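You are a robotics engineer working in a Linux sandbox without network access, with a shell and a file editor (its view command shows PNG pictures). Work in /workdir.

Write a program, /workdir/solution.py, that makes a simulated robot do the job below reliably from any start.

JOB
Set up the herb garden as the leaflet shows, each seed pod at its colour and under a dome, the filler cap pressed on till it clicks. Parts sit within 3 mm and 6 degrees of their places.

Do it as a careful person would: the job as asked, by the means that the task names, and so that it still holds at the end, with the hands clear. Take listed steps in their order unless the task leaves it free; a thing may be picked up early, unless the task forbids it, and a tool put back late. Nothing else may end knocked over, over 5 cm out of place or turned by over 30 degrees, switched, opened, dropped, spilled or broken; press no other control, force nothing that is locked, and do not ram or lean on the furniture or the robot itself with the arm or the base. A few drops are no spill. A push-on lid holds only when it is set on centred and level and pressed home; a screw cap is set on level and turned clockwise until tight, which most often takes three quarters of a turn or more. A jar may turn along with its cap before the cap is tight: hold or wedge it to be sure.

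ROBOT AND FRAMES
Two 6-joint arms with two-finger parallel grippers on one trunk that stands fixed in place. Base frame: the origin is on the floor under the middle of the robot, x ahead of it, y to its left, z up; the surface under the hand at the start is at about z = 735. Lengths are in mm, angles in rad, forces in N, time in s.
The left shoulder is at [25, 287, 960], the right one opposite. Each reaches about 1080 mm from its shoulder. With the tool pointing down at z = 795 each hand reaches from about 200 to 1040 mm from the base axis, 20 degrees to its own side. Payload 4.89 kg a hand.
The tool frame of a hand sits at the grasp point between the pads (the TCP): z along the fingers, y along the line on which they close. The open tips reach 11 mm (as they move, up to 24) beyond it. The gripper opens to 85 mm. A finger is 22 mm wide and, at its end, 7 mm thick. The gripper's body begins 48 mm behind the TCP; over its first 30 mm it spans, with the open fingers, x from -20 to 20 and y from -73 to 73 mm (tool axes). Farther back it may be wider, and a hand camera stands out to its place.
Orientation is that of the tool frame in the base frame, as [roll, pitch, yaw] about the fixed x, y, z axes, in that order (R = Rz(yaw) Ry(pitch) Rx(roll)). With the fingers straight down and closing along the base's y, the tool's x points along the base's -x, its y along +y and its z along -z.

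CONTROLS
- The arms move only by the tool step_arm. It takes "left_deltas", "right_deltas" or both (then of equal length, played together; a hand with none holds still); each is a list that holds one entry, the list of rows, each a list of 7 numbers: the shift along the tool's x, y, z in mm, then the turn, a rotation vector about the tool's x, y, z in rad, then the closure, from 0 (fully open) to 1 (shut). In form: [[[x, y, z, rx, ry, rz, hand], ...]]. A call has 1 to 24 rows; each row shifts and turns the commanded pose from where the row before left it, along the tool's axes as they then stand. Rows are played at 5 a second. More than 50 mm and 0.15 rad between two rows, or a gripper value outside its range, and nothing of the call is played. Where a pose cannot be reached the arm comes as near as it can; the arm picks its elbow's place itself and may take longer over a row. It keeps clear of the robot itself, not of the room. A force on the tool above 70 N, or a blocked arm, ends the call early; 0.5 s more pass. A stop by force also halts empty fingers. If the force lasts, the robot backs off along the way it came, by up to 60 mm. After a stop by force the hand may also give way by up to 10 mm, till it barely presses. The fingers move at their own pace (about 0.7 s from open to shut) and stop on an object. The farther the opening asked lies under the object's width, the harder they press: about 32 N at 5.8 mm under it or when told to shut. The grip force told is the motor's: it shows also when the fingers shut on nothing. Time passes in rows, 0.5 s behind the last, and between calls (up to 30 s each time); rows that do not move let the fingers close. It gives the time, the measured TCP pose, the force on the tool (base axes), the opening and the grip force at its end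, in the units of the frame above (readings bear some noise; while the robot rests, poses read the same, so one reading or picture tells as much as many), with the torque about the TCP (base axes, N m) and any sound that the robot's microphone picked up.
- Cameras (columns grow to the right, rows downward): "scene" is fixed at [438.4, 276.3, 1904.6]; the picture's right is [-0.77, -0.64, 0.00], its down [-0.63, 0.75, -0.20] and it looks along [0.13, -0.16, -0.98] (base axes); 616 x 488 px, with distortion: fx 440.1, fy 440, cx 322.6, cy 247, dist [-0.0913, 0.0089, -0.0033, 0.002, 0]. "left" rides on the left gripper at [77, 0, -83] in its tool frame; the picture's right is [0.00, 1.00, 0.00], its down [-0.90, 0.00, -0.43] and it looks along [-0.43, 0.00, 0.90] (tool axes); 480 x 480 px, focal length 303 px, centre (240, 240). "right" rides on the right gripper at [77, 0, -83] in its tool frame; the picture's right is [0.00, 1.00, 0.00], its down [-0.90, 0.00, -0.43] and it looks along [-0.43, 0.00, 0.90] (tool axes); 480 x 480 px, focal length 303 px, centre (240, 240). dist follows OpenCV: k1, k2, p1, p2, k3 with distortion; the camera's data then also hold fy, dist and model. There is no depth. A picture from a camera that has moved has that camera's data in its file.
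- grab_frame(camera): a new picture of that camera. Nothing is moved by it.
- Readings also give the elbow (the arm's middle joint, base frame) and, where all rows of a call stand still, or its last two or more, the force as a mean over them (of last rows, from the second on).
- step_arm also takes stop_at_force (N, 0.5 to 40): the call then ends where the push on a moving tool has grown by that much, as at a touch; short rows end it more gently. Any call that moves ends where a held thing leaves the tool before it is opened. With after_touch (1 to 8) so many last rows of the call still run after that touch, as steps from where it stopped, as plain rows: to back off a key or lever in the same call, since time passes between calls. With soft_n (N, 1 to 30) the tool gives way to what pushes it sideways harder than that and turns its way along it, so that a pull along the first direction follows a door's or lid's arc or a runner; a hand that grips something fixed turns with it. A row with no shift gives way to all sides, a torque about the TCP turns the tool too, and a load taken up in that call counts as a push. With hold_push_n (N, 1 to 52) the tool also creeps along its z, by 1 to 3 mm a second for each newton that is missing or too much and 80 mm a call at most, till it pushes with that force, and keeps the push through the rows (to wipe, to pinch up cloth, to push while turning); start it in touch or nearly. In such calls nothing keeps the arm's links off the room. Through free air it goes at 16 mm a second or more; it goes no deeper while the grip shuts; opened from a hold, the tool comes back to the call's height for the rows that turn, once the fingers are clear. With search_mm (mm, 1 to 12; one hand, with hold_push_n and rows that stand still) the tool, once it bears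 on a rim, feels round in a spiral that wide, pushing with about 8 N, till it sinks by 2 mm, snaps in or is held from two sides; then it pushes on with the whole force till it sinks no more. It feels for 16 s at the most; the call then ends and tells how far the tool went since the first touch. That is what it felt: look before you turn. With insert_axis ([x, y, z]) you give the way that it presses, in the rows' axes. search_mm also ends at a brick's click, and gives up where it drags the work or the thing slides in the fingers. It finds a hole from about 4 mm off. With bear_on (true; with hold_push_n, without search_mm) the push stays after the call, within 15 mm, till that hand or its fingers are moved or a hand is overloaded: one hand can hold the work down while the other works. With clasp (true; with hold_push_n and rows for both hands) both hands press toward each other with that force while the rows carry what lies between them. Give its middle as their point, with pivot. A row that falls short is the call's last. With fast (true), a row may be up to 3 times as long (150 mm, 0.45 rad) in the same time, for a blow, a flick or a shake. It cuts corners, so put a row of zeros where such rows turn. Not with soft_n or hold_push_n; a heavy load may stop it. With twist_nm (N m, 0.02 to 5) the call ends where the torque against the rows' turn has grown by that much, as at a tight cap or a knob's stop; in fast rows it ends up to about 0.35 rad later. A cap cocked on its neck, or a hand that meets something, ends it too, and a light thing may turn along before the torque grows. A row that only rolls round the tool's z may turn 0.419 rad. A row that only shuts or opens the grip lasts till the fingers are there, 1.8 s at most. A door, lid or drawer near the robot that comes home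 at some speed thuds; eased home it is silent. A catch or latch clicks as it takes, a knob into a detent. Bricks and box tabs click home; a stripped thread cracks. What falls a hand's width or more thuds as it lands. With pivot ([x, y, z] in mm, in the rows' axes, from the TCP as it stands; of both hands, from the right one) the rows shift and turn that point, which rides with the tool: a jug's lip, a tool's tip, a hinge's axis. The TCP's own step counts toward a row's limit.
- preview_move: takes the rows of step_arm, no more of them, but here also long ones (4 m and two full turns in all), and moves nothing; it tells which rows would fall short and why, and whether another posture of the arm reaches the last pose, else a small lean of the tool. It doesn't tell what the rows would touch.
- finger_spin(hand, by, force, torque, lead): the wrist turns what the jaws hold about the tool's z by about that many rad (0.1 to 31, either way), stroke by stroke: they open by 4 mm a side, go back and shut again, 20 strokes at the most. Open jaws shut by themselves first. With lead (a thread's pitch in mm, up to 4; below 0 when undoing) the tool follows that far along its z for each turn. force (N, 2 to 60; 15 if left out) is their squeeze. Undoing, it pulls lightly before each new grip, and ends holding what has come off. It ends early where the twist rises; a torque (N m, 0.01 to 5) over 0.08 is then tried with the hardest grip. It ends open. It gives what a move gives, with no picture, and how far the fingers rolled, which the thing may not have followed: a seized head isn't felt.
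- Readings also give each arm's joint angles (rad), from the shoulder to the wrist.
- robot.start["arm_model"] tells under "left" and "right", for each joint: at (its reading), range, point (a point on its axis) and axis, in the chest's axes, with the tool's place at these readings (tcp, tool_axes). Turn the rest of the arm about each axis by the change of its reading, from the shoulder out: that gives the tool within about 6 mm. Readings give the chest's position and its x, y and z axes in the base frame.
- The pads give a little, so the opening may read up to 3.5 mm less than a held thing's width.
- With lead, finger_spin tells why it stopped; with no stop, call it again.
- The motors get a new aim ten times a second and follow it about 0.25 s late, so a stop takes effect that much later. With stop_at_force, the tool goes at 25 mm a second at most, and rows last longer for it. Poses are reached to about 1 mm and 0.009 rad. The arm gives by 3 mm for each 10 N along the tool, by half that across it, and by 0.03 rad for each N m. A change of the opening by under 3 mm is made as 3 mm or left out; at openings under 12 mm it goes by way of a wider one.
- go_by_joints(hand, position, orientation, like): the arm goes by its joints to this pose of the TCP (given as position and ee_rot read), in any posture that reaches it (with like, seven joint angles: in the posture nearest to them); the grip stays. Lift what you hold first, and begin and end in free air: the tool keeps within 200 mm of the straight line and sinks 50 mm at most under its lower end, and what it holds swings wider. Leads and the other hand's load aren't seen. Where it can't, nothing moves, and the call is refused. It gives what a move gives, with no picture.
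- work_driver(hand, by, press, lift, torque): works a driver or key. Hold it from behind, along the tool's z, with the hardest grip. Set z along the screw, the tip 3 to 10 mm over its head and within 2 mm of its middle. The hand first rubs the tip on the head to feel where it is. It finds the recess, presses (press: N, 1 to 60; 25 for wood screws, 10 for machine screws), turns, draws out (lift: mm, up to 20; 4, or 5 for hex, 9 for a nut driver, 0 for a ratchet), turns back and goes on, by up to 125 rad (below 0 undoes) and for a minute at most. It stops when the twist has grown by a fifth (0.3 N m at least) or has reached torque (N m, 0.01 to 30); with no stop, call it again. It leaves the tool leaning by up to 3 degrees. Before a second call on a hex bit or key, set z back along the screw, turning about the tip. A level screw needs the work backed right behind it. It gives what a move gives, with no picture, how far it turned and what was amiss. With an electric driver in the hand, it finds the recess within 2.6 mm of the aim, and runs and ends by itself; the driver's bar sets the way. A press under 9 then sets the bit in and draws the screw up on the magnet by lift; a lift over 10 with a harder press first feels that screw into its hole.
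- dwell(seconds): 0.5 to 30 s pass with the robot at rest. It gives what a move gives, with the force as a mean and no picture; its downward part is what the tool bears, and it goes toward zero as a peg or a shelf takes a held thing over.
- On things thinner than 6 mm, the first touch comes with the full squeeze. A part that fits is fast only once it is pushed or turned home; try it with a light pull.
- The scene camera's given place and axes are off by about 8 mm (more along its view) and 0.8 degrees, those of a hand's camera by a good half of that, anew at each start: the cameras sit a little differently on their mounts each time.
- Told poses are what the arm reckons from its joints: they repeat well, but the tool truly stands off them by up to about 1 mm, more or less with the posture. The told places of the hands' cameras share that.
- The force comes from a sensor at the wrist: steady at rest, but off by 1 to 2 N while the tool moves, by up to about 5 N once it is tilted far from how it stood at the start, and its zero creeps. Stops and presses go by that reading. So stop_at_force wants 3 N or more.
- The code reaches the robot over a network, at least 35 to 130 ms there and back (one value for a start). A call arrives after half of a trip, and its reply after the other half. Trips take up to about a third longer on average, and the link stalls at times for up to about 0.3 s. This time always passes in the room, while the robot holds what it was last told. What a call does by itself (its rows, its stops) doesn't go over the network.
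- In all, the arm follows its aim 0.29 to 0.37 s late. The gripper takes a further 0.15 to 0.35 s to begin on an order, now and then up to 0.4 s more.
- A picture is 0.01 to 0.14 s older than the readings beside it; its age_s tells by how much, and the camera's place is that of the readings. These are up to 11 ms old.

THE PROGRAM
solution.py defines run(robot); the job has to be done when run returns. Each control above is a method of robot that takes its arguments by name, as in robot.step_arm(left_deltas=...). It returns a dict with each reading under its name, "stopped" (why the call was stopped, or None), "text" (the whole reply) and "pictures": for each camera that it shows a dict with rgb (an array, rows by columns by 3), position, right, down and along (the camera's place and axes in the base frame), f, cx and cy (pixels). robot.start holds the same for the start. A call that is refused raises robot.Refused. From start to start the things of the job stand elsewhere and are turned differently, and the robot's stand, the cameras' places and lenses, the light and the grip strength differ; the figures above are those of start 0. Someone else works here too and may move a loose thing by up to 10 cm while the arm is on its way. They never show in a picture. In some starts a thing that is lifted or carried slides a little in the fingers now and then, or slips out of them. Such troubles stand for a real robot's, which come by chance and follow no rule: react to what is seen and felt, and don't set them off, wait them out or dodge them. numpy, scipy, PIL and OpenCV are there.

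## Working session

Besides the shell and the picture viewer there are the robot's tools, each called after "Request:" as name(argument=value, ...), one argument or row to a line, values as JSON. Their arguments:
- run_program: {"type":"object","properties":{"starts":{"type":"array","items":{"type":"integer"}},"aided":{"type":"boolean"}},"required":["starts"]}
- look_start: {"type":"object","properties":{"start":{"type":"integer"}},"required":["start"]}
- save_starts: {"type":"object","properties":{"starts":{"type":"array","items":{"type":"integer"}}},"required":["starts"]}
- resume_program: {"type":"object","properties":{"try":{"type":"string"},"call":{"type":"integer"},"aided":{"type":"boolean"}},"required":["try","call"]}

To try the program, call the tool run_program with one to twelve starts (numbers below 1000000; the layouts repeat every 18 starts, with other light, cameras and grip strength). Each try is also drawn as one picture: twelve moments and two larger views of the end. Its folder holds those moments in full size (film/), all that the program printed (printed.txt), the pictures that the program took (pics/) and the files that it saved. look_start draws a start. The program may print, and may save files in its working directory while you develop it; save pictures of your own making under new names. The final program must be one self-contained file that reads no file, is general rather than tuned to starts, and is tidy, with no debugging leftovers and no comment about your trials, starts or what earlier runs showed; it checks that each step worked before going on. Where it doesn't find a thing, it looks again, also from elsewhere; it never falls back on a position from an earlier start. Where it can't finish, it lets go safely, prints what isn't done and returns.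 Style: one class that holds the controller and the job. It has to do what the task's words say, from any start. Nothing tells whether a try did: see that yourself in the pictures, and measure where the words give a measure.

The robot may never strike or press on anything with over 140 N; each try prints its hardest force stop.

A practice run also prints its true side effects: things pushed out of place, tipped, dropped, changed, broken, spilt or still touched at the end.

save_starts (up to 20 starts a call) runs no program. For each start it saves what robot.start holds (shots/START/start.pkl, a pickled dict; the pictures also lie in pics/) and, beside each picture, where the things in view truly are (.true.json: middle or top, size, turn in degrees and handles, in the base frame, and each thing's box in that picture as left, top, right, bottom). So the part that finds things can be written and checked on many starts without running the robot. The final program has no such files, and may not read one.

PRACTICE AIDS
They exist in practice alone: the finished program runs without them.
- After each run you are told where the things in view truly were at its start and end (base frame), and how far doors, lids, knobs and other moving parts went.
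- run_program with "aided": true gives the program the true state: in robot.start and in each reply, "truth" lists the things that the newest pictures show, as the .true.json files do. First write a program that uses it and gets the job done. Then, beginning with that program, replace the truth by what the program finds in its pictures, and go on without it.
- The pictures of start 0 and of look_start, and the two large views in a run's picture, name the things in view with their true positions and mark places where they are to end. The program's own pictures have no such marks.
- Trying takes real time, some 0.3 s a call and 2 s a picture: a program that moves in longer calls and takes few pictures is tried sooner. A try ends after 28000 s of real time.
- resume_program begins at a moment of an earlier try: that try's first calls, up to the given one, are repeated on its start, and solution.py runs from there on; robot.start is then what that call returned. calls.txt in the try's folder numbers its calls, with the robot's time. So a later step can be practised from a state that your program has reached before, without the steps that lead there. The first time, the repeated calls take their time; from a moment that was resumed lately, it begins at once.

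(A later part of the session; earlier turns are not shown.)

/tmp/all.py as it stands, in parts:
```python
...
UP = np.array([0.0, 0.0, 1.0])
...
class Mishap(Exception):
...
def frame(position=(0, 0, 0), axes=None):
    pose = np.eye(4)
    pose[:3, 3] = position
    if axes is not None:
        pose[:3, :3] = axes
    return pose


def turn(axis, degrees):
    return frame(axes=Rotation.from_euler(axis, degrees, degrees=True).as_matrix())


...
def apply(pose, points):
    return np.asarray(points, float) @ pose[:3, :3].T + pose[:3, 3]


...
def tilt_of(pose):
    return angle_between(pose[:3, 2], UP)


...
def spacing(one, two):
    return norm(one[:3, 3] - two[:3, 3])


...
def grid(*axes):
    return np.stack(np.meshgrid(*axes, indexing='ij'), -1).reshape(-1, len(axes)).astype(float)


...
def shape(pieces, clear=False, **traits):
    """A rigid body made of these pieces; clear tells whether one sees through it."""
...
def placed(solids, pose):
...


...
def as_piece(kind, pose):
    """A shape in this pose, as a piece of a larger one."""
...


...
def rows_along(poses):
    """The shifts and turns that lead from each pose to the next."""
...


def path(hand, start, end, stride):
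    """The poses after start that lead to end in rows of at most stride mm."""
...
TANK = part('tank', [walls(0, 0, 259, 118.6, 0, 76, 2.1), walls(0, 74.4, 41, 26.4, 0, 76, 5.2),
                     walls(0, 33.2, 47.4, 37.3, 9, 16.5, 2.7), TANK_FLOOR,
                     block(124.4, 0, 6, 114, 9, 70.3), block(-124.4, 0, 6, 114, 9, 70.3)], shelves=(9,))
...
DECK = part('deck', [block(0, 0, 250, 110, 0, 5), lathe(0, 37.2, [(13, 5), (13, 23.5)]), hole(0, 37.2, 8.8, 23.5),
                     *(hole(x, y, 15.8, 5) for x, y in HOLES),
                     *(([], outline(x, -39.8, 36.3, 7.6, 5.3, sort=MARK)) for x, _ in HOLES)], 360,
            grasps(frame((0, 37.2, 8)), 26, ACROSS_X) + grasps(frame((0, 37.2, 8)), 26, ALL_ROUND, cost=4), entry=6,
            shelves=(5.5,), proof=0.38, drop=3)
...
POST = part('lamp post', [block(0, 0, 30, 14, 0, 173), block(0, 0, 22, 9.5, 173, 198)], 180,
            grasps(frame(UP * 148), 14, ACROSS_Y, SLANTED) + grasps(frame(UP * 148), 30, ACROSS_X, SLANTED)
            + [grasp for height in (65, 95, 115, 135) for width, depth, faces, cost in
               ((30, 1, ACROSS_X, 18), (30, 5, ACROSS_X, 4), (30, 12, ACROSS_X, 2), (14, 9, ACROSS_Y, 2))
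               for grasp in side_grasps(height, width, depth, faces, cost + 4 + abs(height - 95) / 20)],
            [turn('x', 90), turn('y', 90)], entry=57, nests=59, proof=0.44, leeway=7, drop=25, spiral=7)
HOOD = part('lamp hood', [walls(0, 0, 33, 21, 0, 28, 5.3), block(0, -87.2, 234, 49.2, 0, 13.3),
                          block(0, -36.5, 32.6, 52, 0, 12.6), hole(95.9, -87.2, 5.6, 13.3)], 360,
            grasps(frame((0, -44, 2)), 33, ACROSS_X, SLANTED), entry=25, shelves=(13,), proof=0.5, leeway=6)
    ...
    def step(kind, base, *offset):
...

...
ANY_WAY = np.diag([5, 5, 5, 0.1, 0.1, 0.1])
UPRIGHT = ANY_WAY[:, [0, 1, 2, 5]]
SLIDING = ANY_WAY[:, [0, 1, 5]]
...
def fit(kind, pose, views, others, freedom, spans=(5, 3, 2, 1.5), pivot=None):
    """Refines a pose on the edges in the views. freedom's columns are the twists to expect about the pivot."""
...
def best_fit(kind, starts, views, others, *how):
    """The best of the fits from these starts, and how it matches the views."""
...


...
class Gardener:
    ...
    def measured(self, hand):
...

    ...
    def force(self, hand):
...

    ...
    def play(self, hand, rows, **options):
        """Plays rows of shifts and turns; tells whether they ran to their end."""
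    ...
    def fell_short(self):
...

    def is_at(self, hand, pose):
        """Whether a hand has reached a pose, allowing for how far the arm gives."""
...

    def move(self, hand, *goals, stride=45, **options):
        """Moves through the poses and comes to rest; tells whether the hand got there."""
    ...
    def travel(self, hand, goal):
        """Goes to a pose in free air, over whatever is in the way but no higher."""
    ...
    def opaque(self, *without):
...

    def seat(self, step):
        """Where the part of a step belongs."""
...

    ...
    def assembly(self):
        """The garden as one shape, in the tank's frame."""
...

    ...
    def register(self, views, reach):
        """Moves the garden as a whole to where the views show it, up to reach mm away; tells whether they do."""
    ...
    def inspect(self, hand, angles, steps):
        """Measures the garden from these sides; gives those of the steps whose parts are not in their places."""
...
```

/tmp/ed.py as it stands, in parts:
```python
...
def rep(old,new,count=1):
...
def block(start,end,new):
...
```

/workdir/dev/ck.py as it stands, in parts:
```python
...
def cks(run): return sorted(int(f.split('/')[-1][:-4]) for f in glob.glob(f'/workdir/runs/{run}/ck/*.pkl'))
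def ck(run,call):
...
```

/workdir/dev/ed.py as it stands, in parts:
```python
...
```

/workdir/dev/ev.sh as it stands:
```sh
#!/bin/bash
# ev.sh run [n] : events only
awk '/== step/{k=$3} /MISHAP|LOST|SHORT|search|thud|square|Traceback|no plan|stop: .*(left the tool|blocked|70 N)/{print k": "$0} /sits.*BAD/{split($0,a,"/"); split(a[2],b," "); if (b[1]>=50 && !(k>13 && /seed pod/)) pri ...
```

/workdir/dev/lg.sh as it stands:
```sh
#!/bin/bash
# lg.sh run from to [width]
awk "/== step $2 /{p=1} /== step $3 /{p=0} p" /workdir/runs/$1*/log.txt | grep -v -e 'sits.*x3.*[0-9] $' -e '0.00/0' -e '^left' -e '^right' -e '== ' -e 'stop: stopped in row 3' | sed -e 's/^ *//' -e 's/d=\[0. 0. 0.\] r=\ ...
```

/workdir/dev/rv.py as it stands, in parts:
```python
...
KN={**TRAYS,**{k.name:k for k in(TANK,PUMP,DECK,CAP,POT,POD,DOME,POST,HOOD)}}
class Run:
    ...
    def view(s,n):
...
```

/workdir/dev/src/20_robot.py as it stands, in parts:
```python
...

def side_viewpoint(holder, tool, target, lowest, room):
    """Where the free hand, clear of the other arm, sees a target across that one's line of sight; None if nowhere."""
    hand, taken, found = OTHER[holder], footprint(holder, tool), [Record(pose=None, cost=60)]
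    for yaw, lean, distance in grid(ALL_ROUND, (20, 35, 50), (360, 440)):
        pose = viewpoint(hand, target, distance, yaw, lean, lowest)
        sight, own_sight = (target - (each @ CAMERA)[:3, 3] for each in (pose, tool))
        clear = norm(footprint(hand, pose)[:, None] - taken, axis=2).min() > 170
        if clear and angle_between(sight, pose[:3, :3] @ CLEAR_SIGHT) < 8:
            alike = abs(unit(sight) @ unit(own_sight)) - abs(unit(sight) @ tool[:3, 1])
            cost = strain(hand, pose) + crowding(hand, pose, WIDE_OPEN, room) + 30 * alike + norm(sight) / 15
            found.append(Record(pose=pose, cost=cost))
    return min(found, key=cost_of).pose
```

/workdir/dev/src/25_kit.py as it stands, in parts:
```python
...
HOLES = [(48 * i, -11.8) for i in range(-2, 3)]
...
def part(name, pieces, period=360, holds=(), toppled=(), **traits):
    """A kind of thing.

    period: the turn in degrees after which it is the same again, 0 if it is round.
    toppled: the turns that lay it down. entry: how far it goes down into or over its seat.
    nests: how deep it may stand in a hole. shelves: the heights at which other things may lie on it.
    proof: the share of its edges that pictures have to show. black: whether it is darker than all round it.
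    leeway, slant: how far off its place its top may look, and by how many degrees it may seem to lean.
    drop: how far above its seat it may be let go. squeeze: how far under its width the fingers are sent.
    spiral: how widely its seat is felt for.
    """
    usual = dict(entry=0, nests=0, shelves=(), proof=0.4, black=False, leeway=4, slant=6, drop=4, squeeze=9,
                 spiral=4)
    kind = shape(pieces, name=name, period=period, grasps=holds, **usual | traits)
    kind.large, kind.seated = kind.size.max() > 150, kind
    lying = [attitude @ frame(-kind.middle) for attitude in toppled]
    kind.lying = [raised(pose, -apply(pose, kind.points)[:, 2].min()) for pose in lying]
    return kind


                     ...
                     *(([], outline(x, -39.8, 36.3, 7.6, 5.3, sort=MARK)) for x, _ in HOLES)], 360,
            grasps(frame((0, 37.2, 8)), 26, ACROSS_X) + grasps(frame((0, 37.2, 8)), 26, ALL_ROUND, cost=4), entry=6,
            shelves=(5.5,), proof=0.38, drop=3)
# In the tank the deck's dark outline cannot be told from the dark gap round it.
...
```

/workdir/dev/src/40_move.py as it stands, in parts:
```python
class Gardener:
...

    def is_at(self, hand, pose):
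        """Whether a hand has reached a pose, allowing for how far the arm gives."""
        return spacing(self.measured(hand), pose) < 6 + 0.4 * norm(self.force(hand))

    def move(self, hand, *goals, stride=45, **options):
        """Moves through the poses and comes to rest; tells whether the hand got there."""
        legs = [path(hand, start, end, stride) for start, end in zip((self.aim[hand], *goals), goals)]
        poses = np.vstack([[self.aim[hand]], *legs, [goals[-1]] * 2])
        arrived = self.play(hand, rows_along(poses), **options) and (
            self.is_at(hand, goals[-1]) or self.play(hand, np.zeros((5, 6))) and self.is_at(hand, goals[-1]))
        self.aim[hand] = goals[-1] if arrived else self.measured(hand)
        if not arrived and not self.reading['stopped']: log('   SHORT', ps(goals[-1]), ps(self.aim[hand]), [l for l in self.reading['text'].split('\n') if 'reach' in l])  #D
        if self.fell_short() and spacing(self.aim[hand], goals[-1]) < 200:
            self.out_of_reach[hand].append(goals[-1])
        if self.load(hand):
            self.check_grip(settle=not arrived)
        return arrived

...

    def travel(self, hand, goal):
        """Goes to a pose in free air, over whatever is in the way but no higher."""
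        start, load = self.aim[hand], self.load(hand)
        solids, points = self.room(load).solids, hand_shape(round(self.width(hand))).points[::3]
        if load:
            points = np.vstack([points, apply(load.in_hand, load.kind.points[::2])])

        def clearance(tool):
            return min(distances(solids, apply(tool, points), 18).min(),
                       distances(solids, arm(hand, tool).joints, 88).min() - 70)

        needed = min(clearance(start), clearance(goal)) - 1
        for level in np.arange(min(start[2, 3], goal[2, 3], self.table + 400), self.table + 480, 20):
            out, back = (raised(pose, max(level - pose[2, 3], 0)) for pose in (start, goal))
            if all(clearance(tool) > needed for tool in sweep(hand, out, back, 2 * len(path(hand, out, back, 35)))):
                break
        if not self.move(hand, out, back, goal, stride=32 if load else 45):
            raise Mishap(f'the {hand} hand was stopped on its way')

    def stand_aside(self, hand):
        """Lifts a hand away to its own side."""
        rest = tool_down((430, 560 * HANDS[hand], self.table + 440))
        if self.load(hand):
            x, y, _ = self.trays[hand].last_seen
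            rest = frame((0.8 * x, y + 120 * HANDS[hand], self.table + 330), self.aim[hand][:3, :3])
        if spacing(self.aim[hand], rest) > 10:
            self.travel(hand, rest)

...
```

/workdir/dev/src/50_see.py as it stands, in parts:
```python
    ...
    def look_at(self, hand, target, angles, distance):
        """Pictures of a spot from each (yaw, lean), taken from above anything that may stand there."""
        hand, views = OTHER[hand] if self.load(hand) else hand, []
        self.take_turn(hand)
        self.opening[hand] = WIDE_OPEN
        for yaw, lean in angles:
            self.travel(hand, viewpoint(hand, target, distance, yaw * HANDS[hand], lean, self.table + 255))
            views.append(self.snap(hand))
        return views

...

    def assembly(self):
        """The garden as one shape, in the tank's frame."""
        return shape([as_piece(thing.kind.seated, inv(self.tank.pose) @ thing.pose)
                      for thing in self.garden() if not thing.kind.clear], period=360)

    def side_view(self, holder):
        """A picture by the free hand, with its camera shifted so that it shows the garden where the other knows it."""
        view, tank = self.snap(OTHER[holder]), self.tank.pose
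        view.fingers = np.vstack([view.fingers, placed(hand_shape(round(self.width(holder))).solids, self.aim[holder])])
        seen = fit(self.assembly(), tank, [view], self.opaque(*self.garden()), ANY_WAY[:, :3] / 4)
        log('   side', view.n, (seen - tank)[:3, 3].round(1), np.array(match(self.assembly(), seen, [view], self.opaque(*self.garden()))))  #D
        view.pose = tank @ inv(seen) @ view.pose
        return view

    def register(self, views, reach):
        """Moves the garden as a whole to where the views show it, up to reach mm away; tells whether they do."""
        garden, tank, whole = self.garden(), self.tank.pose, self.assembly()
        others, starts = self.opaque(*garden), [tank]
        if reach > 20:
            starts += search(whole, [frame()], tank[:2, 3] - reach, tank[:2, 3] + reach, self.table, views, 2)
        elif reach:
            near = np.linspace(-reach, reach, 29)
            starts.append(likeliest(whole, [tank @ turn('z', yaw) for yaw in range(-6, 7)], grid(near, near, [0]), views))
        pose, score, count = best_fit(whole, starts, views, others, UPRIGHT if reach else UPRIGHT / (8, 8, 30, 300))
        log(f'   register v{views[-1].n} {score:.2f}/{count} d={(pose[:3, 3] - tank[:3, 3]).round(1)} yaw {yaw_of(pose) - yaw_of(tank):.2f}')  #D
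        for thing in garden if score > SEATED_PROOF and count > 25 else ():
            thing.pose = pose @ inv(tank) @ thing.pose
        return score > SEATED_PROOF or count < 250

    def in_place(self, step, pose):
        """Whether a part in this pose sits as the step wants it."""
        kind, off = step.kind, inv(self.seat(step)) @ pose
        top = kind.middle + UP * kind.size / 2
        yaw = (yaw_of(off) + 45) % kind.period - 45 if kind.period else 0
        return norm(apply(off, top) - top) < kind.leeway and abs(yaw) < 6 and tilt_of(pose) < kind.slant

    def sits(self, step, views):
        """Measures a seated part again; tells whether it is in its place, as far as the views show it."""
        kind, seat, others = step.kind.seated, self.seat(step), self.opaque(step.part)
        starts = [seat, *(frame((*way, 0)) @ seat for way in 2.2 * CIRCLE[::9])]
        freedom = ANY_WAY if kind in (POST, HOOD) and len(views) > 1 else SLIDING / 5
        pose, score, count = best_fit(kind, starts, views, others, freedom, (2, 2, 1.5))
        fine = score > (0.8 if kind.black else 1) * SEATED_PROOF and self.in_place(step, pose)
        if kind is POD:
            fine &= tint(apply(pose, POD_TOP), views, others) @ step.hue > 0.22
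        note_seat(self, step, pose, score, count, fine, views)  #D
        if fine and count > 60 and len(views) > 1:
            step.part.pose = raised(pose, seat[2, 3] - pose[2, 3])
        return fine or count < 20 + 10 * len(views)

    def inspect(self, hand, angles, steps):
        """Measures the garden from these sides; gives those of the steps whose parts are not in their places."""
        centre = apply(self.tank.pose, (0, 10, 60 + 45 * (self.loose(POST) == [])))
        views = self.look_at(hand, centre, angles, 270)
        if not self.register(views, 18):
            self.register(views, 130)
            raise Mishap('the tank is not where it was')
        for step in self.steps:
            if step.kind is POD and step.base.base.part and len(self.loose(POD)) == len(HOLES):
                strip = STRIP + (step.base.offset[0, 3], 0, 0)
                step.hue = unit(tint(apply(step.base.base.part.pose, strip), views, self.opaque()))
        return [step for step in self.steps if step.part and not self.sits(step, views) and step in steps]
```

```bash
cd /workdir/dev; ./lg.sh 021_start46 0 4 130 | grep -v found; for s in 35 40 41 42 43 44 45 46 47 48; do echo "# $s"; ./ev.sh 021_start$s 14 | grep -v square; done
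```

```text
pads [-3.16 -2.4 3.98] [ 0.91 84. ]
mount [-1.27 0.57 0.06] 792
pads [ 2.55 -1.36 -1.84] [ 0.92 84. ]
mount [-1.11 -2.22 -0.15] 626
review tray 0.65 0.66 [0.1 0.1]
review pump 0.29 0.3 [ 0.2 -0.1]
review deck 0.51 0.51 [0. 0.1]
review net pot 0.84 0.84 [0. 0.]
review net pot 0.81 0.81 [ 0.1 -0. ]
review net pot 0.82 0.82 [-0. 0.1]
review net pot 0.82 0.82 [ 0.1 -0. ]
review net pot 0.82 0.82 [0. 0.]
plan pump(254.8,324.7,739.6 y101.2 t0.0) left c23 (14,5) w40 o45/56 lean 24/24
register v21 0.56/1926 d=[-0.4 -0.3 -0.2] yaw 0.03
plan pump(254.8,324.7,739.6 y101.2 t0.0) left c23 (14,5) w40 o45/56 lean 24/24
confirm#0 pump v22 0.38/84 d=[0.2 0.2 0.1] r=[ 0. 0. -0.1] TRUE d=[-0.6 0. 0.1] t0
grip True 40.0 32.0 [0. 0. 2.4]
hold 0.61 gain -0.00 moved 0.0 d=[ 0. 0. -0.] r=[-0. 0. -0.]
held#1 pump v23 0.34/92 TRUE d=[-0.7 0.3 0.1] t0
hold 0.50 gain 0.02 moved 0.2 d=[-0.1 0.2 0. ] r=[0. 0.2 0. ]
held#2 pump v24 0.39/92 TRUE d=[-0.5 0.4 0.6] t0
register v24 0.51/205 d=[ 0.4 0.2 -0. ] yaw 0.00
aim [-9.7 0.02 21.98] 40.0
touch 1.1 [ 0.1 -0.2] [ 1. -1.5 -1.4] 40.0 32.2
sits#3 pump 0 v25x1 0.46/84 d=[ 0.4 -0.5 0. ] y-0.1 t0.0 
plan deck(467.6,282.6,739.6 y-91.5 t0.0) left c4 (2,2) w26 o42/42 lean 0/0
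register v28 0.52/2186 d=[-0.3 -0.2 -0.1] yaw -0.01
plan deck(467.6,282.6,739.6 y-91.5 t0.0) left c4 (2,2) w26 o42/42 lean 0/0
confirm#5 deck v29 0.64/525 d=[-0.1 -0. 0. ] r=[0. 0. 0.] TRUE d=[-0.3 0.4 0.3] t0
grip True 26.0 27.2 [-0.2 0. 0.6]
hold 0.44 gain 0.19 moved 1.3 d=[-0. 0. 0.7] r=[-0.1 0.1 0.4]
held#6 deck v30 0.64/354 TRUE d=[-0.4 0.2 -0.1] t0
hold 0.70 gain 0.02 moved 0.9 d=[ 0.1 0. -0.2] r=[ 0. -0.7 0. ]
held#7 deck v31 0.72/355 TRUE d=[-0.4 -0.2 -0.2] t0
register v31 0.59/51 d=[-0. -0. -0.] yaw 0.00
aim [ 2.54 0.37 22.91] 26.0
hold 0.70 gain 0.00 moved 0.3 d=[ 0. 0. -0.1] r=[0. 0.1 0. ]
held#8 deck v32 0.70/354 TRUE d=[ 0.1 -0.2 -0.1] t0
register v32 0.67/70 d=[-0.1 0.1 -0.1] yaw 0.00
aim [ 0.02 0.39 13.11] 26.0
touch 1.5 [0.4 0.3] [ 0. -0.2 1.8] 26.0 27.0
sits#9 deck 1 v33x1 0.51/428 d=[ 0.4 -0.7 0. ] y0.2 t0.0 
plan filler cap(287.9,173.3,739.6 y-0.4 t0.0) left c17 (13,4) w33 o42/49 lean 24/24
register v36 0.52/2446 d=[-1.2 -0.2 4.1] yaw 0.42
sits#10 pump 0 v36x3 0.00/8 d=[0. 0. 0.] y-0.0 t0.0 BAD
plan filler cap(287.9,173.3,739.6 y-0.4 t0.0) left c22 (19,4) w33 o42/49 lean 24/24
confirm#12 filler cap v37 0.82/36 d=[ 0.3 -0. 0.1] r=[-0. 0. 0.]
grip True 32.9 32.4 [1.5 0.5 0.5]
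hold 0.79 gain -0.00 moved 0.0 d=[-0. -0. -0.] r=[0. 0. 0.]
held#13 filler cap v38 0.67/38 
hold 0.58 gain 0.12 moved 0.6 d=[ 0.6 -0.2 -0.1] r=[ 0. -0.2 -0. ]
held#14 filler cap v39 0.49/38 
register v39 0.54/482 d=[-0.3 0.3 -0. ] yaw -0.01
aim [-10.54 0.87 23.64] 32.9
hold 0.59 gain 0.11 moved 0.7 d=[ 0.6 -0.1 -0.2] r=[ 0. -0.2 -0. ]
held#15 filler cap v40 0.50/38 
register v40 0.51/459 d=[ 0.1 -0. 0. ] yaw -0.00
aim [-7.5 -0.77 16.44] 32.9
hold 0.63 gain 0.10 moved 0.6 d=[ 0.5 -0.2 -0.1] r=[ 0. -0.1 -0. ]
held#16 filler cap v41 0.55/38 
register v41 0.51/458 d=[ 0.1 -0. -0. ] yaw -0.00
aim [-6.6 0.4 14.81] 32.9
touch 6.2 [ 0.1 -0.4] [0.8 1. 1.9] 32.9 32.3
touch 5.9 [-0.1 0. ] [0.8 1. 1.9] 32.9 32.1
heard 111 snap
search [1. 1.2 3.4] : it sank and bears ag [0.4, 0.0, -8.6]
touch -3.7 [ 0. -0.1] [0.6 0.6 2.8] 32.9 32.1
sits#17 filler cap 2 v42x1 0.76/36 d=[ 0.3 -0.6 -0. ] y0.0 t0.0 
plan net pot(348.1,180.4,739.6 y-0.6 t0.0) left c3 (1,2) w38 o54/54 lean 0/0
register v45 0.52/2327 d=[-0.8 -0. 0.9] yaw -0.03
sits#18 pump 0 v45x3 0.11/17 d=[0.1 1.8 0. ] y-0.1 t0.0 BAD
plan net pot(348.1,180.4,739.6 y-0.6 t0.0) left c3 (1,2) w38 o54/54 lean 0/0
confirm#21 net pot v46 0.87/93 d=[ 0.5 -0.3 -0. ] r=[-0. 0. -0.4] TRUE d=[-1.4 0.2 0.6] t0
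grip True 35.6 9.2 [ 0.5 -0.2 1. ]
hold 0.81 gain 0.00 moved 1.1 d=[-0.3 -0. 0.5] r=[ 0. -0.6 -0. ]
held#22 net pot v47 0.57/72 TRUE d=[-1.3 -0. 0.6] t0
hold 0.70 gain 0.00 moved 0.3 d=[ 0.1 -0. -0.1] r=[ 0.1 0.2 -0. ]
held#23 net pot v48 0.57/102 TRUE d=[-0.8 0.5 0.9] t0
register v48 0.53/534 d=[ 0.2 -0.5 -0.1] yaw -0.01
aim [-0.91 0.52 55.53] 35.6
hold 0.71 gain 0.00 moved 0.3 d=[ 0.1 -0. -0.1] r=[ 0.1 0.2 -0. ]
held#24 net pot v49 0.57/102 TRUE d=[-0.8 0. 0.2] t0
register v49 0.54/524 d=[ 0.2 0.1 -0.1] yaw -0.01
aim [-0.2 -0.11 47.02] 35.6
touch 0.2 [0.4 0.3] [ 0.4 -0.3 0.7] 35.6 9.3
sits#25 net pot 3 v50x1 0.80/93 d=[ 0.3 -0.1 0. ] y-0.0 t0.0 
# 35
0: LOST pump (545.1,404.9,739.3 y76.8 t0.0)
0: MISHAP the pump is not where it was
1: touch 7.5
1: search [ 0.3 -0.9 1.2] : it sank and bears ag [-1.7, -3.7, -21.6]
1: MISHAP the deck did not go down into its place
1: touch 7.5
1: touch 7.0
1: search [-0.5 0.1 2. ] : it sank and bears ag [-2.0, -0.2, -5.3]
# 40
0: LOST pump (470.0,140.0,735.0 y45.0 t0.0)
1: LOST lamp post (450.0,139.0,742.0 y0.0 t90.0)
7: LOST net pot (750.0,114.4,746.9 y90.0 t80.0)
14: touch 11.8
# 41
1: touch 5.3
1: search [-0.1 1.1 0.3] : it sank and bears ag [-1.5, -1.2, -5.4]
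13: LOST dome (711.4,-391.4,739.6 y-1.4 t0.0)
13: MISHAP the dome is not where it was
16: touch 11.1
18: touch 51.0
# 42
2: touch 9.0
# 43
18: touch 53.7
18: touch 53.5
18: search [-1.2 2.3 -0.8] : it sank and bears ag [0.5, -0.6, -51.4]
19: sits#167 deck 1 v142x3 0.31/118 d=[-0. -2.1 0. ] y0.3 t0.0 BAD
# 44
1: touch 3.4
1: search [ 0.1 -0.7 -0.7] : it sank and bears ag [-1.4, -1.0, -4.1]
2: touch 9.2
2: touch 8.6
2: search [ 0.1 -0.2 1.9] : it sank and bears ag [-2.7, 2.4, 0.1]
18: touch 50.4
# 45
0: stop: stopped in row 6 (left hand): the held thing left the tool; the commanded pose is now the measured on
0: LOST pump (517.3,336.9,770.4 y94.2 t0.2)
0: MISHAP the pump slipped out of the fingers
0: touch 6.7
18: touch 21.6
18: touch 12.7
19: SHORT (430.0,560.0,1175.0 y180.0 t180.0) (435.6,560.5,1178.4 y179.5 t179.3) []
19: MISHAP the left hand was stopped on its way
# 46
2: touch 6.2
2: touch 5.9
2: search [1. 1.2 3.4] : it sank and bears ag [0.4, 0.0, -8.6]
2: touch -3.7
18: SHORT (248.7,423.6,990.3 y96.2 t156.1) (290.6,372.9,991.7 y96.8 t158.6) ["left hand out of reach, approach
18: MISHAP the left hand was stopped on its way
18: touch 5.4
19: touch -3.3
# 47
13: LOST dome (328.9,-306.9,739.5 y-0.5 t0.0)
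13: MISHAP the dome is not where it was
# 48
1: LOST lamp post (550.0,139.0,742.0 y0.0 t90.0)
16: touch -5.4
```

```bash
cd /workdir/dev && cat > /tmp/b.py <<'EOF'
import sys; sys.path.insert(0,'/workdir/dev')
from ck import *
R=Run('021_start46')
for n in (25,28,32,33,34,36,42,45,60):
    print(n,[(t['name'][-4:],np.round(t['centre'],1).tolist(),t.get('tilt'),t.get('turn')) for t in R.meta[n]['truth'] if t['name'][-4:] in('pump','deck','tank')])
print(R.meta[34]['truth'][0])
EOF
python /tmp/b.py; python rv.py 021_start46 3 v26 v28 v33 v34 v35 v36; ./lg.sh 021_start35 1 2 130
```

```text
25 [('tank', [411.0, -22.0, 773.0], 0, None), ('pump', [430.0, -22.0, 766.0], 0, None), ('deck', [468.0, 283.0, 751.0], 0, None)]
28 [('tank', [411.0, -22.0, 773.0], 0, None), ('pump', [430.0, -22.0, 766.0], 0, None), ('deck', [468.0, 283.0, 751.0], 0, None)]
32 [('tank', [411.0, -22.0, 773.0], 0, None), ('pump', [430.0, -22.0, 766.0], 0, None), ('deck', [397.0, -23.0, 830.0], 0, None)]
33 [('tank', [411.0, -22.0, 773.0], 0, None), ('pump', [430.0, -22.0, 766.0], 0, None), ('deck', [397.0, -22.0, 820.0], 3, None)]
34 [('tank', [411.0, -22.0, 773.0], 0, None), ('pump', [430.0, -22.0, 766.0], 0, None), ('deck', [397.0, -22.0, 820.0], 3, None)]
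36 [('tank', [411.0, -22.0, 773.0], 0, None), ('pump', [430.0, -22.0, 766.0], 0, None), ('deck', [397.0, -22.0, 820.0], 3, None)]
42 [('tank', [411.0, -22.0, 773.0], 0, None), ('pump', [430.0, -22.0, 766.0], 0, None), ('deck', [396.0, -23.0, 820.0], 3, None)]
45 [('tank', [411.0, -22.0, 773.0], 0, None), ('pump', [430.0, -22.0, 766.0], 0, None), ('deck', [396.0, -23.0, 820.0], 3, None)]
60 [('tank', [411.0, -22.0, 773.0], 0, None), ('pump', [430.0, -22.0, 766.0], 0, None), ('deck', [396.0, -23.0, 820.0], 3, None)]
{'name': 'herb garden tank', 'centre': [411.0, -22.0, 773.0], 'size': [260.0, 147.0, 76.0], 'yaw': -89.0, 'tilt': 0, 'foot_top_z': [735.0, 811.0]}
plan deck(774.0,364.9,739.3 y-89.6 t0.0) left c4 (2,2) w26 o42/42 lean 0/0
register v30 0.60/2195 d=[ 0.4 -0.3 -0. ] yaw -0.07
plan deck(774.0,364.9,739.3 y-89.6 t0.0) left c4 (2,2) w26 o42/42 lean 0/0
confirm#7 deck v31 0.74/520 d=[ 0.5 0.9 -0. ] r=[0. 0. 0.1] TRUE d=[-0.5 0.2 0. ] t0
grip True 26.0 34.4 [-0.2 0. 0.5]
hold 0.65 gain 0.11 moved 1.0 d=[-0. -0. -0.6] r=[ 0.1 -0.2 0.2]
held#8 deck v32 0.76/344 TRUE d=[-0.4 0.7 0.4] t0
hold 0.78 gain 0.01 moved 0.4 d=[0. 0. 0.1] r=[ 0.1 -0.1 0. ]
held#9 deck v33 0.79/344 TRUE d=[-0.2 1.2 0.3] t0
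register v33 0.81/52 d=[ 0. 0. -0.] yaw 0.00
aim [-0.62 -0.31 21.05] 26.0
touch 7.5 [0.7 0.2] [-0.1 -0.3 0.5] 26.0 33.9
touch 7.5 [ 0.1 -0.1] [ 0. -0.5 -0.6] 26.0 34.2
search [ 0.3 -0.9 1.2] : it sank and bears ag [-1.7, -3.7, -21.6]
MISHAP the deck did not go down into its place
plan deck(701.4,23.3,829.5 y-88.6 t0.2) left c6 (3,3) w26 o42/42 lean 0/0
register v36 0.59/2036 d=[-0.9 1.4 -0.7] yaw -0.12
plan deck(508.7,483.7,1033.4 y-88.5 t0.2) left c6 (3,3) w26 o42/42 lean 0/0
hold 0.60 gain 0.16 moved 2.8 d=[ 0. -0. -0.3] r=[ 0.6 -1.1 0.2]
held#11 deck v37 0.77/346 TRUE d=[-0.5 0.5 -0.3] t1
register v37 0.54/50 d=[-0.4 -0. 0. ] yaw 0.00
aim [ 0.05 0.24 20.18] 26.0
hold 0.77 gain 0.03 moved 0.7 d=[-0. 0. -0.] r=[0.2 0.1 0.1]
held#12 deck v38 0.79/345 TRUE d=[-0.2 1.1 0.5] t0
register v38 0.52/67 d=[ 0.6 -0.3 0. ] yaw -0.00
aim [-1.31 -0.62 12.89] 26.0
hold 0.79 gain 0.01 moved 0.5 d=[ 0. 0.1 -0.2] r=[ 0.1 -0.1 0. ]
held#13 deck v39 0.80/345 TRUE d=[-0.5 0.2 -0.3] t0
register v39 0.88/67 d=[ 0.7 -0.3 0. ] yaw -0.00
aim [-1.28 -0.75 13.05] 26.0
touch 7.5 [0.5 0.2] [-0.4 -0.3 -1.1] 26.0 34.8
touch 7.0 [ 0.1 -0.1] [-1.1 -0.1 0.8] 26.0 34.3
search [-0.5 0.1 2. ] : it sank and bears ag [-2.0, -0.2, -5.3]
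touch 1.6 [0.1 0. ] [-0.1 -0.5 -0.5] 26.0 34.5
sits#14 deck 1 v40x1 0.67/428 d=[ 1.1 -1.6 0. ] y0.1 t0.0 
```

View /tmp/m.png

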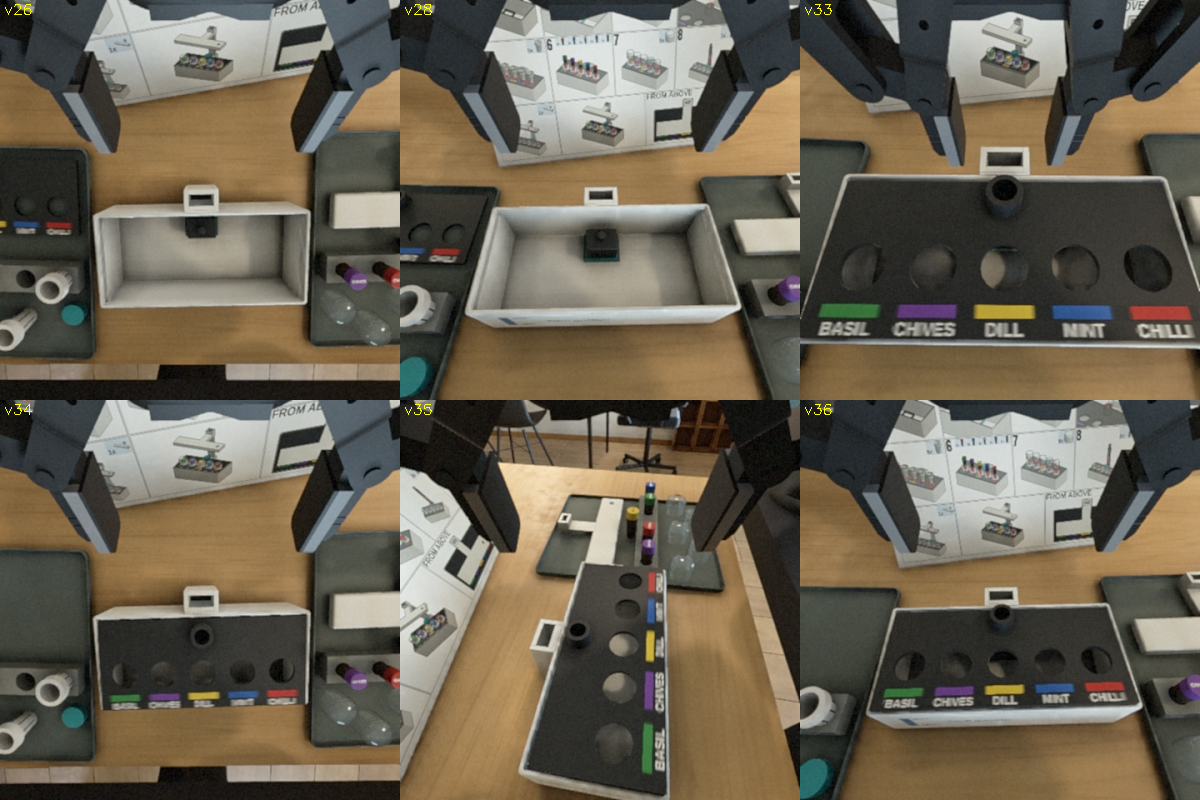

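```bash
cd /workdir/dev && cat > /tmp/b.py <<'EOF'
import sys; sys.path.insert(0,'/workdir/dev')
from ck import *
R=Run('021_start46'); print([(t['name'],t['size']) for t in R.meta[3]['truth']+R.meta[28]['truth'] if t['name'][-4:] in ('deck','pump')])
for d in sorted(glob.glob('/workdir/runs/0[12][189]_start*'))[6:]:
    name=d.split('/')[-1]; R=Run(name)
    F=[f for f in R.fits if f['kind']=='deck' and f['tag']=='sits' and f['nv']==3]
    if not F: continue
    n=F[0]['view']; V=[R.view(i) for i in range(n-2,n+1)]
    tank=dict(R.meta[n]['things'])['tank']; off_=frame((0,0,70.3))
    t=fit(TANK,tank,V,placed(DECK.solids,tank@off_),UPRIGHT)
    p,sc,c=best_fit(DECK.seated,[t@off_],V,placed(TANK.solids,t),ANY_WAY)
    L=inv(t@off_)@p
    print(name,'tank',(t-tank)[:3,3].round(1),'deck',L[:3,3].round(1),np.degrees(Rotation.from_matrix(L[:3,:3]).as_rotvec()).round(1),round(sc,2),'corner',apply(L,grid((-125,125),(-55,55),[0]))[:,2].max().round(1))
EOF
python /tmp/b.py
```

```text
[('water pump', [40.0, 30.0, 44.0]), ('planting deck', [250.0, 110.0, 24.0]), ('water pump', [40.0, 30.0, 44.0]), ('planting deck', [250.0, 110.0, 24.0])]
018_start17 tank [-0.1  0.1 -0.1] deck [ 0.5 -0.1  0.7] [-0.4 -0.2 -0.1] 0.75 corner 1.6
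018_start18 tank [-0.3 -0.5  0. ] deck [0.3 0.6 0.6] [-0.1 -0.   0.1] 0.79 corner 0.7
018_start20 tank [ 0.9  0.  -0.7] deck [-0.7 -1.3  0.7] [-0.9  0.2  0. ] 0.74 corner 2.0
018_start23 tank [ 0.7  0.3 -0.2] deck [-0.1 -0.4  0.5] [-0.4 -0.   0.1] 0.73 corner 0.9
018_start25 tank [-0.3  0.4  0.7] deck [-0.1 -0.8  0.4] [-0.7 -0.2 -0.3] 0.67 corner 1.4
018_start26 tank [0.2 0.1 0.7] deck [-0.5 -0.9  3. ] [-3.5  0.   0. ] 0.72 corner 6.5
018_start30 tank [ 0.4 -0.  -0.3] deck [-0.1 -0.6  0.4] [-0.6  0.  -0. ] 0.69 corner 1.1
018_start34 tank [ 1.4 -0.1  0.2] deck [-0.5  0.6  0.3] [-0.3  0.1  0.1] 0.72 corner 0.8
018_start39 tank [0.5 0.1 0.4] deck [-0.2 -0.3  0.4] [-0.  0. -0.] 0.79 corner 0.5
019_start26 tank [-0.4  0.1  0. ] deck [-0.1  0.3  0.7] [-0.4 -0.   0.2] 0.72 corner 1.1
019_start27 tank [ 0.2 -0.   0.8] deck [-1.   0.3  2. ] [-0.5  1.3  0. ] 0.65 corner 5.2
019_start31 tank [-0.4  0.2  0.2] deck [ 0.8 -1.4  0.6] [-0.4 -0.   0. ] 0.74 corner 1.0
019_start32 tank [0.7 0.  0.2] deck [ 0.5 -0.5  0.5] [-0.3 -0.   0.3] 0.71 corner 0.8
019_start33 tank [0.1 0.3 0.7] deck [-0.2 -0.4 -0.5] [-0.5  0.   0.1] 0.62 corner 0.0
019_start36 tank [0.1 0.2 0.4] deck [-0.1  0.1  0.1] [-0.2 -0.1  0.4] 0.67 corner 0.5
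019_start37 tank [-0.3 -1.5 -0.6] deck [-0.5 -1.   1.3] [-0.5 -0.  -0.4] 0.77 corner 1.8
019_start38 tank [-0.5 -0.1 -0.1] deck [ 1.  -0.8 -0.4] [-0.5 -0.2 -0. ] 0.69 corner 0.5
021_start35 tank [-0.2 -0.5  0.6] deck [ 0.7 -1.4  1. ] [-0.5 -0.2  0.1] 0.77 corner 2.0
021_start40 tank [ 1.  -0.3 -0. ] deck [ 0.3 -1.   0.9] [-0.7 -0.1  0.1] 0.74 corner 1.7
021_start41 tank [-0.1 -0.3  0.3] deck [ 0.7 -1.  -0.7] [-0.8 -0.  -0.1] 0.61 corner 0.1
021_start42 tank [ 0.5 -0.  -0.2] deck [0.3 0.  0.6] [-0.4  0.1  0.1] 0.74 corner 1.2
021_start43 tank [-0.3  0.1  0.3] deck [-0.   0.1  0.5] [-0.2 -0.1  0. ] 0.7 corner 1.0
021_start44 tank [-1.8 -0.1  0.4] deck [-0.1  0.7  0.1] [-0.4  0.   0. ] 0.7 corner 0.6
021_start45 tank [ 0.2 -0.4  0.2] deck [-0.2  0.1  0.1] [-0.4 -0.   0.4] 0.67 corner 0.6
021_start46 tank [-0.5 -0.2  0.4] deck [-0.1 -1.   3.2] [-3.7  0.   0.2] 0.65 corner 6.8
021_start47 tank [-0.2 -0.1  0.2] deck [-0.4  0.7  0.8] [-0.6  0.   0.2] 0.73 corner 1.4
021_start48 tank [ 0.5 -0.1 -0. ] deck [ 0.1 -0.7  0.6] [-0.8  0.   0.2] 0.72 corner 1.4
```

```bash
cd /workdir/dev && cat > /tmp/e.py <<'EOF'
import sys; sys.path.insert(0,'/workdir/dev')
from ed import *
block('    def assembly(self):','    def side_view','''    def assembly(self, things):
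        """Those of these things that are not clear, as one shape in the tank's frame."""
        return shape([as_piece(thing.kind.seated, inv(self.tank.pose) @ thing.pose)
                      for thing in things if not thing.kind.clear], period=360)

''')
rep("self.assembly(), ","self.assembly(self.garden()), ",2)
rep('''    def register(self, views, reach):
        """Moves the garden as a whole to where the views show it, up to reach mm away; tells whether they do."""
        garden, tank, whole = self.garden(), self.tank.pose, self.assembly()
        others, starts = self.opaque(*garden), [tank]
''','''    def register(self, views, reach, unchecked=()):
        """Moves the garden to where the views show its checked parts, up to reach mm away; tells whether they do."""
        garden, tank = self.garden(), self.tank.pose
        checked = [thing for thing in garden if thing not in unchecked]
        whole, others, starts = self.assembly(checked), self.opaque(*checked), [tank]
''')
rep("if not self.register(views, 18):","if not self.register(views, 18, [step.part for step in steps if step.kind.large]):")
rep('''        return norm(apply(off, top) - top) < kind.leeway and abs(yaw) < 6 and tilt_of(pose) < kind.slant
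''','''        return (norm(apply(off, top) - top) < kind.leeway and abs(yaw) < 6 and tilt_of(pose) < kind.slant
                and (apply(off, kind.points) - kind.points)[:, 2].max() < kind.rise)
''')
rep('''        freedom = ANY_WAY if kind in (POST, HOOD) and len(views) > 1 else SLIDING / 5
        pose, score, count = best_fit(kind, starts, views, others, freedom, (2, 2, 1.5))
''','''        bare = kind.large and len(views) > 1 and not any(other.base is step and other.part for other in self.steps)
        how = (ANY_WAY, (4, 3, 2, 1.5)) if bare else (SLIDING / 5, (2, 2, 1.5))
        pose, score, count = best_fit(kind, starts, views, others, *how)
''')
rep('''    leeway, slant: how far off its place its top may look, and by how many degrees it may seem to lean.
''','''    leeway, rise, slant: how far off its place its top may look, how much too high any corner, and how tilted.
''')
rep('''leeway=4, slant=6, drop=4, squeeze=9,
                 spiral=4)''','''leeway=4, rise=12, slant=6, drop=4,
                 squeeze=9, spiral=4)''')
rep('''ALL_ROUND, cost=4), entry=6,
            shelves=(5.5,), proof=0.38, drop=3)''','''ALL_ROUND, cost=4), entry=5,
            shelves=(5.5,), proof=0.38, rise=3.4, drop=3)''')
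block('    def is_at(','    def move(','')
rep('''        arrived = self.play(hand, rows_along(poses), **options) and (
            self.is_at(hand, goals[-1]) or self.play(hand, np.zeros((5, 6))) and self.is_at(hand, goals[-1]))
''','''        drift = 6 + 0.025 * spacing(self.aim[hand], goals[-1])
        arrived = (self.play(hand, rows_along(poses), **options)
                   and spacing(self.measured(hand), goals[-1]) < drift + 0.4 * norm(self.force(hand)))
''')
rep('''    def travel(self, hand, goal):
        """Goes to a pose in free air, over whatever is in the way but no higher."""''','''    def travel(self, hand, goal, roughly=False):
        """Goes to a pose in free air, or roughly as near as the arm reaches, over whatever is in the way."""''')
rep("if not self.move(hand, out, back, goal, stride=32 if load else 45):","if not (self.move(hand, out, back, goal, stride=32 if load else 45) or roughly and self.fell_short()):")
rep("lean, self.table + 255))\n            views.append","lean, self.table + 255), roughly=True)\n            views.append")
rep("            self.travel(hand, rest)","            self.travel(hand, rest, roughly=True)")
EOF
python /tmp/e.py; grep -h "SHORT" ../runs/01[4589]*/log.txt ../runs/02*/log.txt | cut -c1-150; cat > /tmp/b.py <<'EOF'
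import sys; sys.path.insert(0,'/workdir/dev')
from ck import *
out=[]
def ns(G,step,pose,score,count,fine,views):
    if step.kind.large and not any(o.base is step and o.part for o in G.steps):
        L=inv(G.seat(step))@pose; k=step.kind; top=k.middle+UP*k.size/2
        out.append(f'{k.name[-4:]} {score:.2f} rise {(apply(L,k.points)-k.points)[:,2].max():.1f} top {norm(apply(L,top)-top):.1f} t{tilt_of(pose):.1f}{"" if fine else " BAD"} |')
off.note_seat=ns
for d in sorted(glob.glob('/workdir/runs/0[12][19]_start*'))[6:][int(sys.argv[1])::2]:
    name=d.split('/')[-1]; R=Run(name); out.clear()
    for kn in ('deck','lamp post','lamp hood'):
        F=[f for f in R.fits if f['kind']==kn and f['tag']=='sits' and f['nv']==3]
        if not F: continue
        n=F[0]['view']; V=[R.view(i) for i in range(n-2,n+1)]
        G=ck(name,max(c for c in cks(name) if c<R.meta[n-2]['call'])); G.look_at=lambda *a:V
        G.inspect('left',None,[s for s in G.steps if s.kind is KN[kn]])
    print(name,*out)
EOF
(python /tmp/b.py 0 & python /tmp/b.py 1; wait) | sort
```

```text
   SHORT (420.5,-121.0,894.0 y83.3 t135.0) (630.8,381.8,969.8 y135.3 t132.8) time: 493.6
   SHORT (430.0,560.0,1175.0 y180.0 t180.0) (441.2,558.1,1176.3 y178.8 t179.6) []
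   SHORT (325.2,429.5,990.0 y180.0 t165.0) (328.8,430.0,990.3 y170.9 t166.3) ["left hand out of reach, approached as far as the arm can: row 16 (row 1
   SHORT (430.0,560.0,1175.0 y180.0 t180.0) (435.6,560.5,1178.4 y179.5 t179.3) []
   SHORT (248.7,423.6,990.3 y96.2 t156.1) (290.6,372.9,991.7 y96.8 t158.6) ["left hand out of reach, approached as far as the arm can: row 19 (row 19:
019_start26 deck 0.72 rise 1.1 top 0.8 t0.4 | post 0.63 rise 0.4 top 0.9 t0.2 | hood 0.65 rise 1.0 top 2.1 t1.8 |
019_start27 deck 0.65 rise 5.2 top 2.1 t1.3 BAD | post 0.67 rise 0.7 top 0.7 t0.1 | hood 0.62 rise 0.5 top 3.0 t2.1 |
019_start31 deck 0.74 rise 1.0 top 1.6 t0.4 | post 0.61 rise 1.5 top 1.8 t0.2 | hood 0.59 rise 4.4 top 3.4 t2.0 |
019_start32 deck 0.71 rise 0.8 top 0.8 t0.3 | post 0.63 rise 0.3 top 1.9 t0.1 | hood 0.64 rise 0.6 top 2.3 t1.9 |
019_start33 deck 0.62 rise 0.0 top 0.6 t0.5 | post 0.61 rise 0.7 top 1.1 t0.2 | hood 0.61 rise 0.7 top 1.8 t1.8 |
019_start36 deck 0.67 rise 0.5 top 0.3 t0.2 | post 0.67 rise 1.1 top 2.2 t0.1 | hood 0.66 rise 0.8 top 1.6 t1.1 |
019_start37 deck 0.77 rise 1.8 top 1.6 t0.6 | post 0.69 rise 0.5 top 1.1 t0.1 | hood 0.61 rise -0.0 top 1.8 t1.2 |
019_start38 deck 0.69 rise 0.5 top 1.2 t0.5 | post 0.68 rise 0.1 top 0.9 t0.2 | hood 0.66 rise 0.5 top 2.6 t1.7 |
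021_start35 deck 0.77 rise 2.0 top 1.7 t0.5 | post 0.66 rise 0.2 top 2.0 t0.3 | hood 0.63 rise 0.0 top 3.4 t1.3 |
021_start40 deck 0.74 rise 2.5 top 2.0 t0.7 | post 0.65 rise 0.6 top 0.9 t0.1 | hood 0.64 rise -0.5 top 2.3 t1.4 |
021_start41 deck 0.61 rise 0.1 top 1.2 t0.8 | post 0.66 rise 0.7 top 1.4 t0.1 | hood 0.63 rise 2.0 top 1.6 t1.7 |
021_start42 deck 0.74 rise 1.2 top 0.7 t0.4 | post 0.63 rise -0.1 top 1.7 t0.3 | hood 0.61 rise 0.2 top 2.0 t1.6 |
021_start43 deck 0.70 rise 1.0 top 0.5 t0.3 | post 0.63 rise 0.8 top 1.3 t0.2 | hood 0.64 rise 0.6 top 1.5 t1.6 |
021_start44 deck 0.70 rise 0.5 top 0.9 t0.4 | post 0.63 rise 0.1 top 1.5 t0.0 | hood 0.63 rise 0.6 top 2.3 t1.7 |
021_start45 deck 0.67 rise 0.6 top 0.4 t0.4 | post 0.66 rise 0.1 top 1.1 t0.1 | hood 0.63 rise 0.5 top 2.3 t1.6 |
021_start46 deck 0.65 rise 6.8 top 3.2 t3.7 BAD | post 0.63 rise -2.5 top 2.7 t0.0 | hood 0.48 rise -0.5 top 2.9 t1.8 |
021_start47 deck 0.73 rise 1.4 top 1.3 t0.6 | post 0.62 rise 1.1 top 1.1 t0.3 | hood 0.60 rise 0.1 top 3.1 t1.5 |
021_start48 deck 0.72 rise 1.4 top 0.8 t0.8 | post 0.65 rise 0.1 top 0.0 t0.1 | hood 0.63 rise 0.2 top 2.2 t1.1 |
```

```bash
cd /workdir/dev && sed -i 's/rise=3.4/rise=3.7/' src/25_kit.py && cat > audit.py <<'EOF'
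from ck import *
NOM={'pump':[(0,33,31)],'deck':[(0,0,82)],' cap':[(0,37.2,91)],' pot':[(x,y,62) for x,y in HOLES],' pod':[(x,y,70) for x,y in HOLES],'dome':[(x,y,94) for x,y in HOLES],'post':[(0,74.4,122)],'hood':[(0,22.5,205)]}
for d in sorted(sum((glob.glob(f'/workdir/runs/{a}*') for a in sys.argv[1:]),[])):
    name=d.split('/')[-1]; R=Run(name); last={}; T=None
    for m in R.meta:
        for t in m['truth']:
            if t['name'].endswith('tank'): T=frame(t['centre'])@turn('z',t['yaw'])@frame((0,-13.6,-38)); ty=t['yaw']
        for t in m['truth']:
            k=t['name'][-4:]
            if k in NOM and T is not None:
                e=apply(inv(T),t['centre'])-NOM[k]; i=norm(e,axis=1).argmin()
                if norm(e[i])<14: last[k,i]=(e[i],t['tilt'],(t['yaw']-ty+90)%180-90)
    s=''
    for k in NOM:
        v=[x for (kk,i),x in last.items() if kk==k]
        if v: w=max(v,key=lambda x:norm(x[0])); s+=f'{k.strip()}{len(v) if len(NOM[k])>1 else ""} {norm(w[0]):.1f}/z{max(abs(x[0][2]) for x in v):.0f}/t{max(x[1] for x in v)} '
    print(name,s)
EOF
python audit.py 019 021
```

```text
019_start26 pump 1.0/z0/t0 deck 1.3/z0/t0 pot5 2.3/z0/t0 pod4 1.5/z0/t0 dome4 1.6/z0/t0 
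019_start27 pump 1.0/z0/t0 deck 1.5/z0/t0 pot5 1.7/z0/t0 pod4 2.9/z0/t0 dome4 2.1/z0/t0 
019_start31 pump 0.5/z0/t0 deck 0.6/z0/t0 pot5 2.3/z0/t0 pod4 2.7/z0/t0 dome4 3.1/z0/t0 
019_start32 pump 0.7/z0/t0 deck 0.4/z0/t0 pot5 2.0/z0/t0 pod4 3.0/z0/t0 dome4 2.1/z0/t0 
019_start33 pump 1.6/z0/t0 deck 1.0/z0/t0 pot5 1.6/z0/t0 pod4 1.1/z0/t0 dome4 2.5/z0/t0 
019_start36 pump 0.4/z0/t0 deck 0.5/z0/t0 pot5 2.1/z0/t0 pod5 2.9/z0/t0 dome4 1.9/z0/t0 
019_start37 pump 0.8/z0/t0 deck 0.8/z0/t0 pot5 1.2/z0/t0 pod4 2.2/z0/t0 dome4 0.8/z0/t0 
019_start38 pump 0.7/z0/t0 deck 1.0/z0/t0 pot5 2.8/z0/t0 pod4 2.8/z0/t0 dome4 2.8/z0/t0 
021_start35 pump 0.7/z0/t0 deck 1.5/z0/t0 pot5 2.3/z0/t0 pod4 2.6/z0/t0 dome4 2.3/z0/t0 
021_start40 pump 0.4/z0/t0 deck 1.2/z0/t0 pot5 2.4/z0/t0 pod4 1.7/z0/t0 dome4 2.0/z0/t0 
021_start41 pump 0.9/z0/t0 deck 0.5/z0/t0 pot5 1.9/z0/t0 pod4 2.5/z0/t0 dome4 2.7/z0/t0 
021_start42 pump 0.3/z0/t0 deck 0.6/z0/t0 pot5 2.0/z0/t0 pod4 2.0/z0/t0 dome4 2.3/z0/t0 
021_start43 pump 0.8/z0/t0 deck 1.0/z0/t0 pot5 1.6/z0/t0 pod4 2.0/z0/t0 dome4 2.6/z0/t0 
021_start44 pump 1.0/z0/t0 deck 0.7/z0/t0 pot5 1.4/z0/t0 pod4 2.8/z0/t0 dome4 1.7/z0/t0 
021_start45 pump 1.3/z0/t0 deck 0.7/z0/t0 pot5 1.3/z0/t0 pod5 1.4/z0/t0 dome4 2.0/z0/t0 
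021_start46 pump 0.5/z0/t0 deck 3.0/z3/t3 pot5 4.7/z4/t3 pod4 4.3/z4/t3 dome4 4.6/z4/t3 
021_start47 pump 0.4/z0/t0 deck 0.6/z0/t0 pot5 1.4/z0/t0 pod4 2.1/z0/t0 dome4 1.2/z0/t0 
021_start48 pump 0.7/z0/t0 deck 0.6/z0/t0 pot5 1.9/z0/t0 pod4 1.9/z0/t0 dome4 1.8/z0/t0 
```

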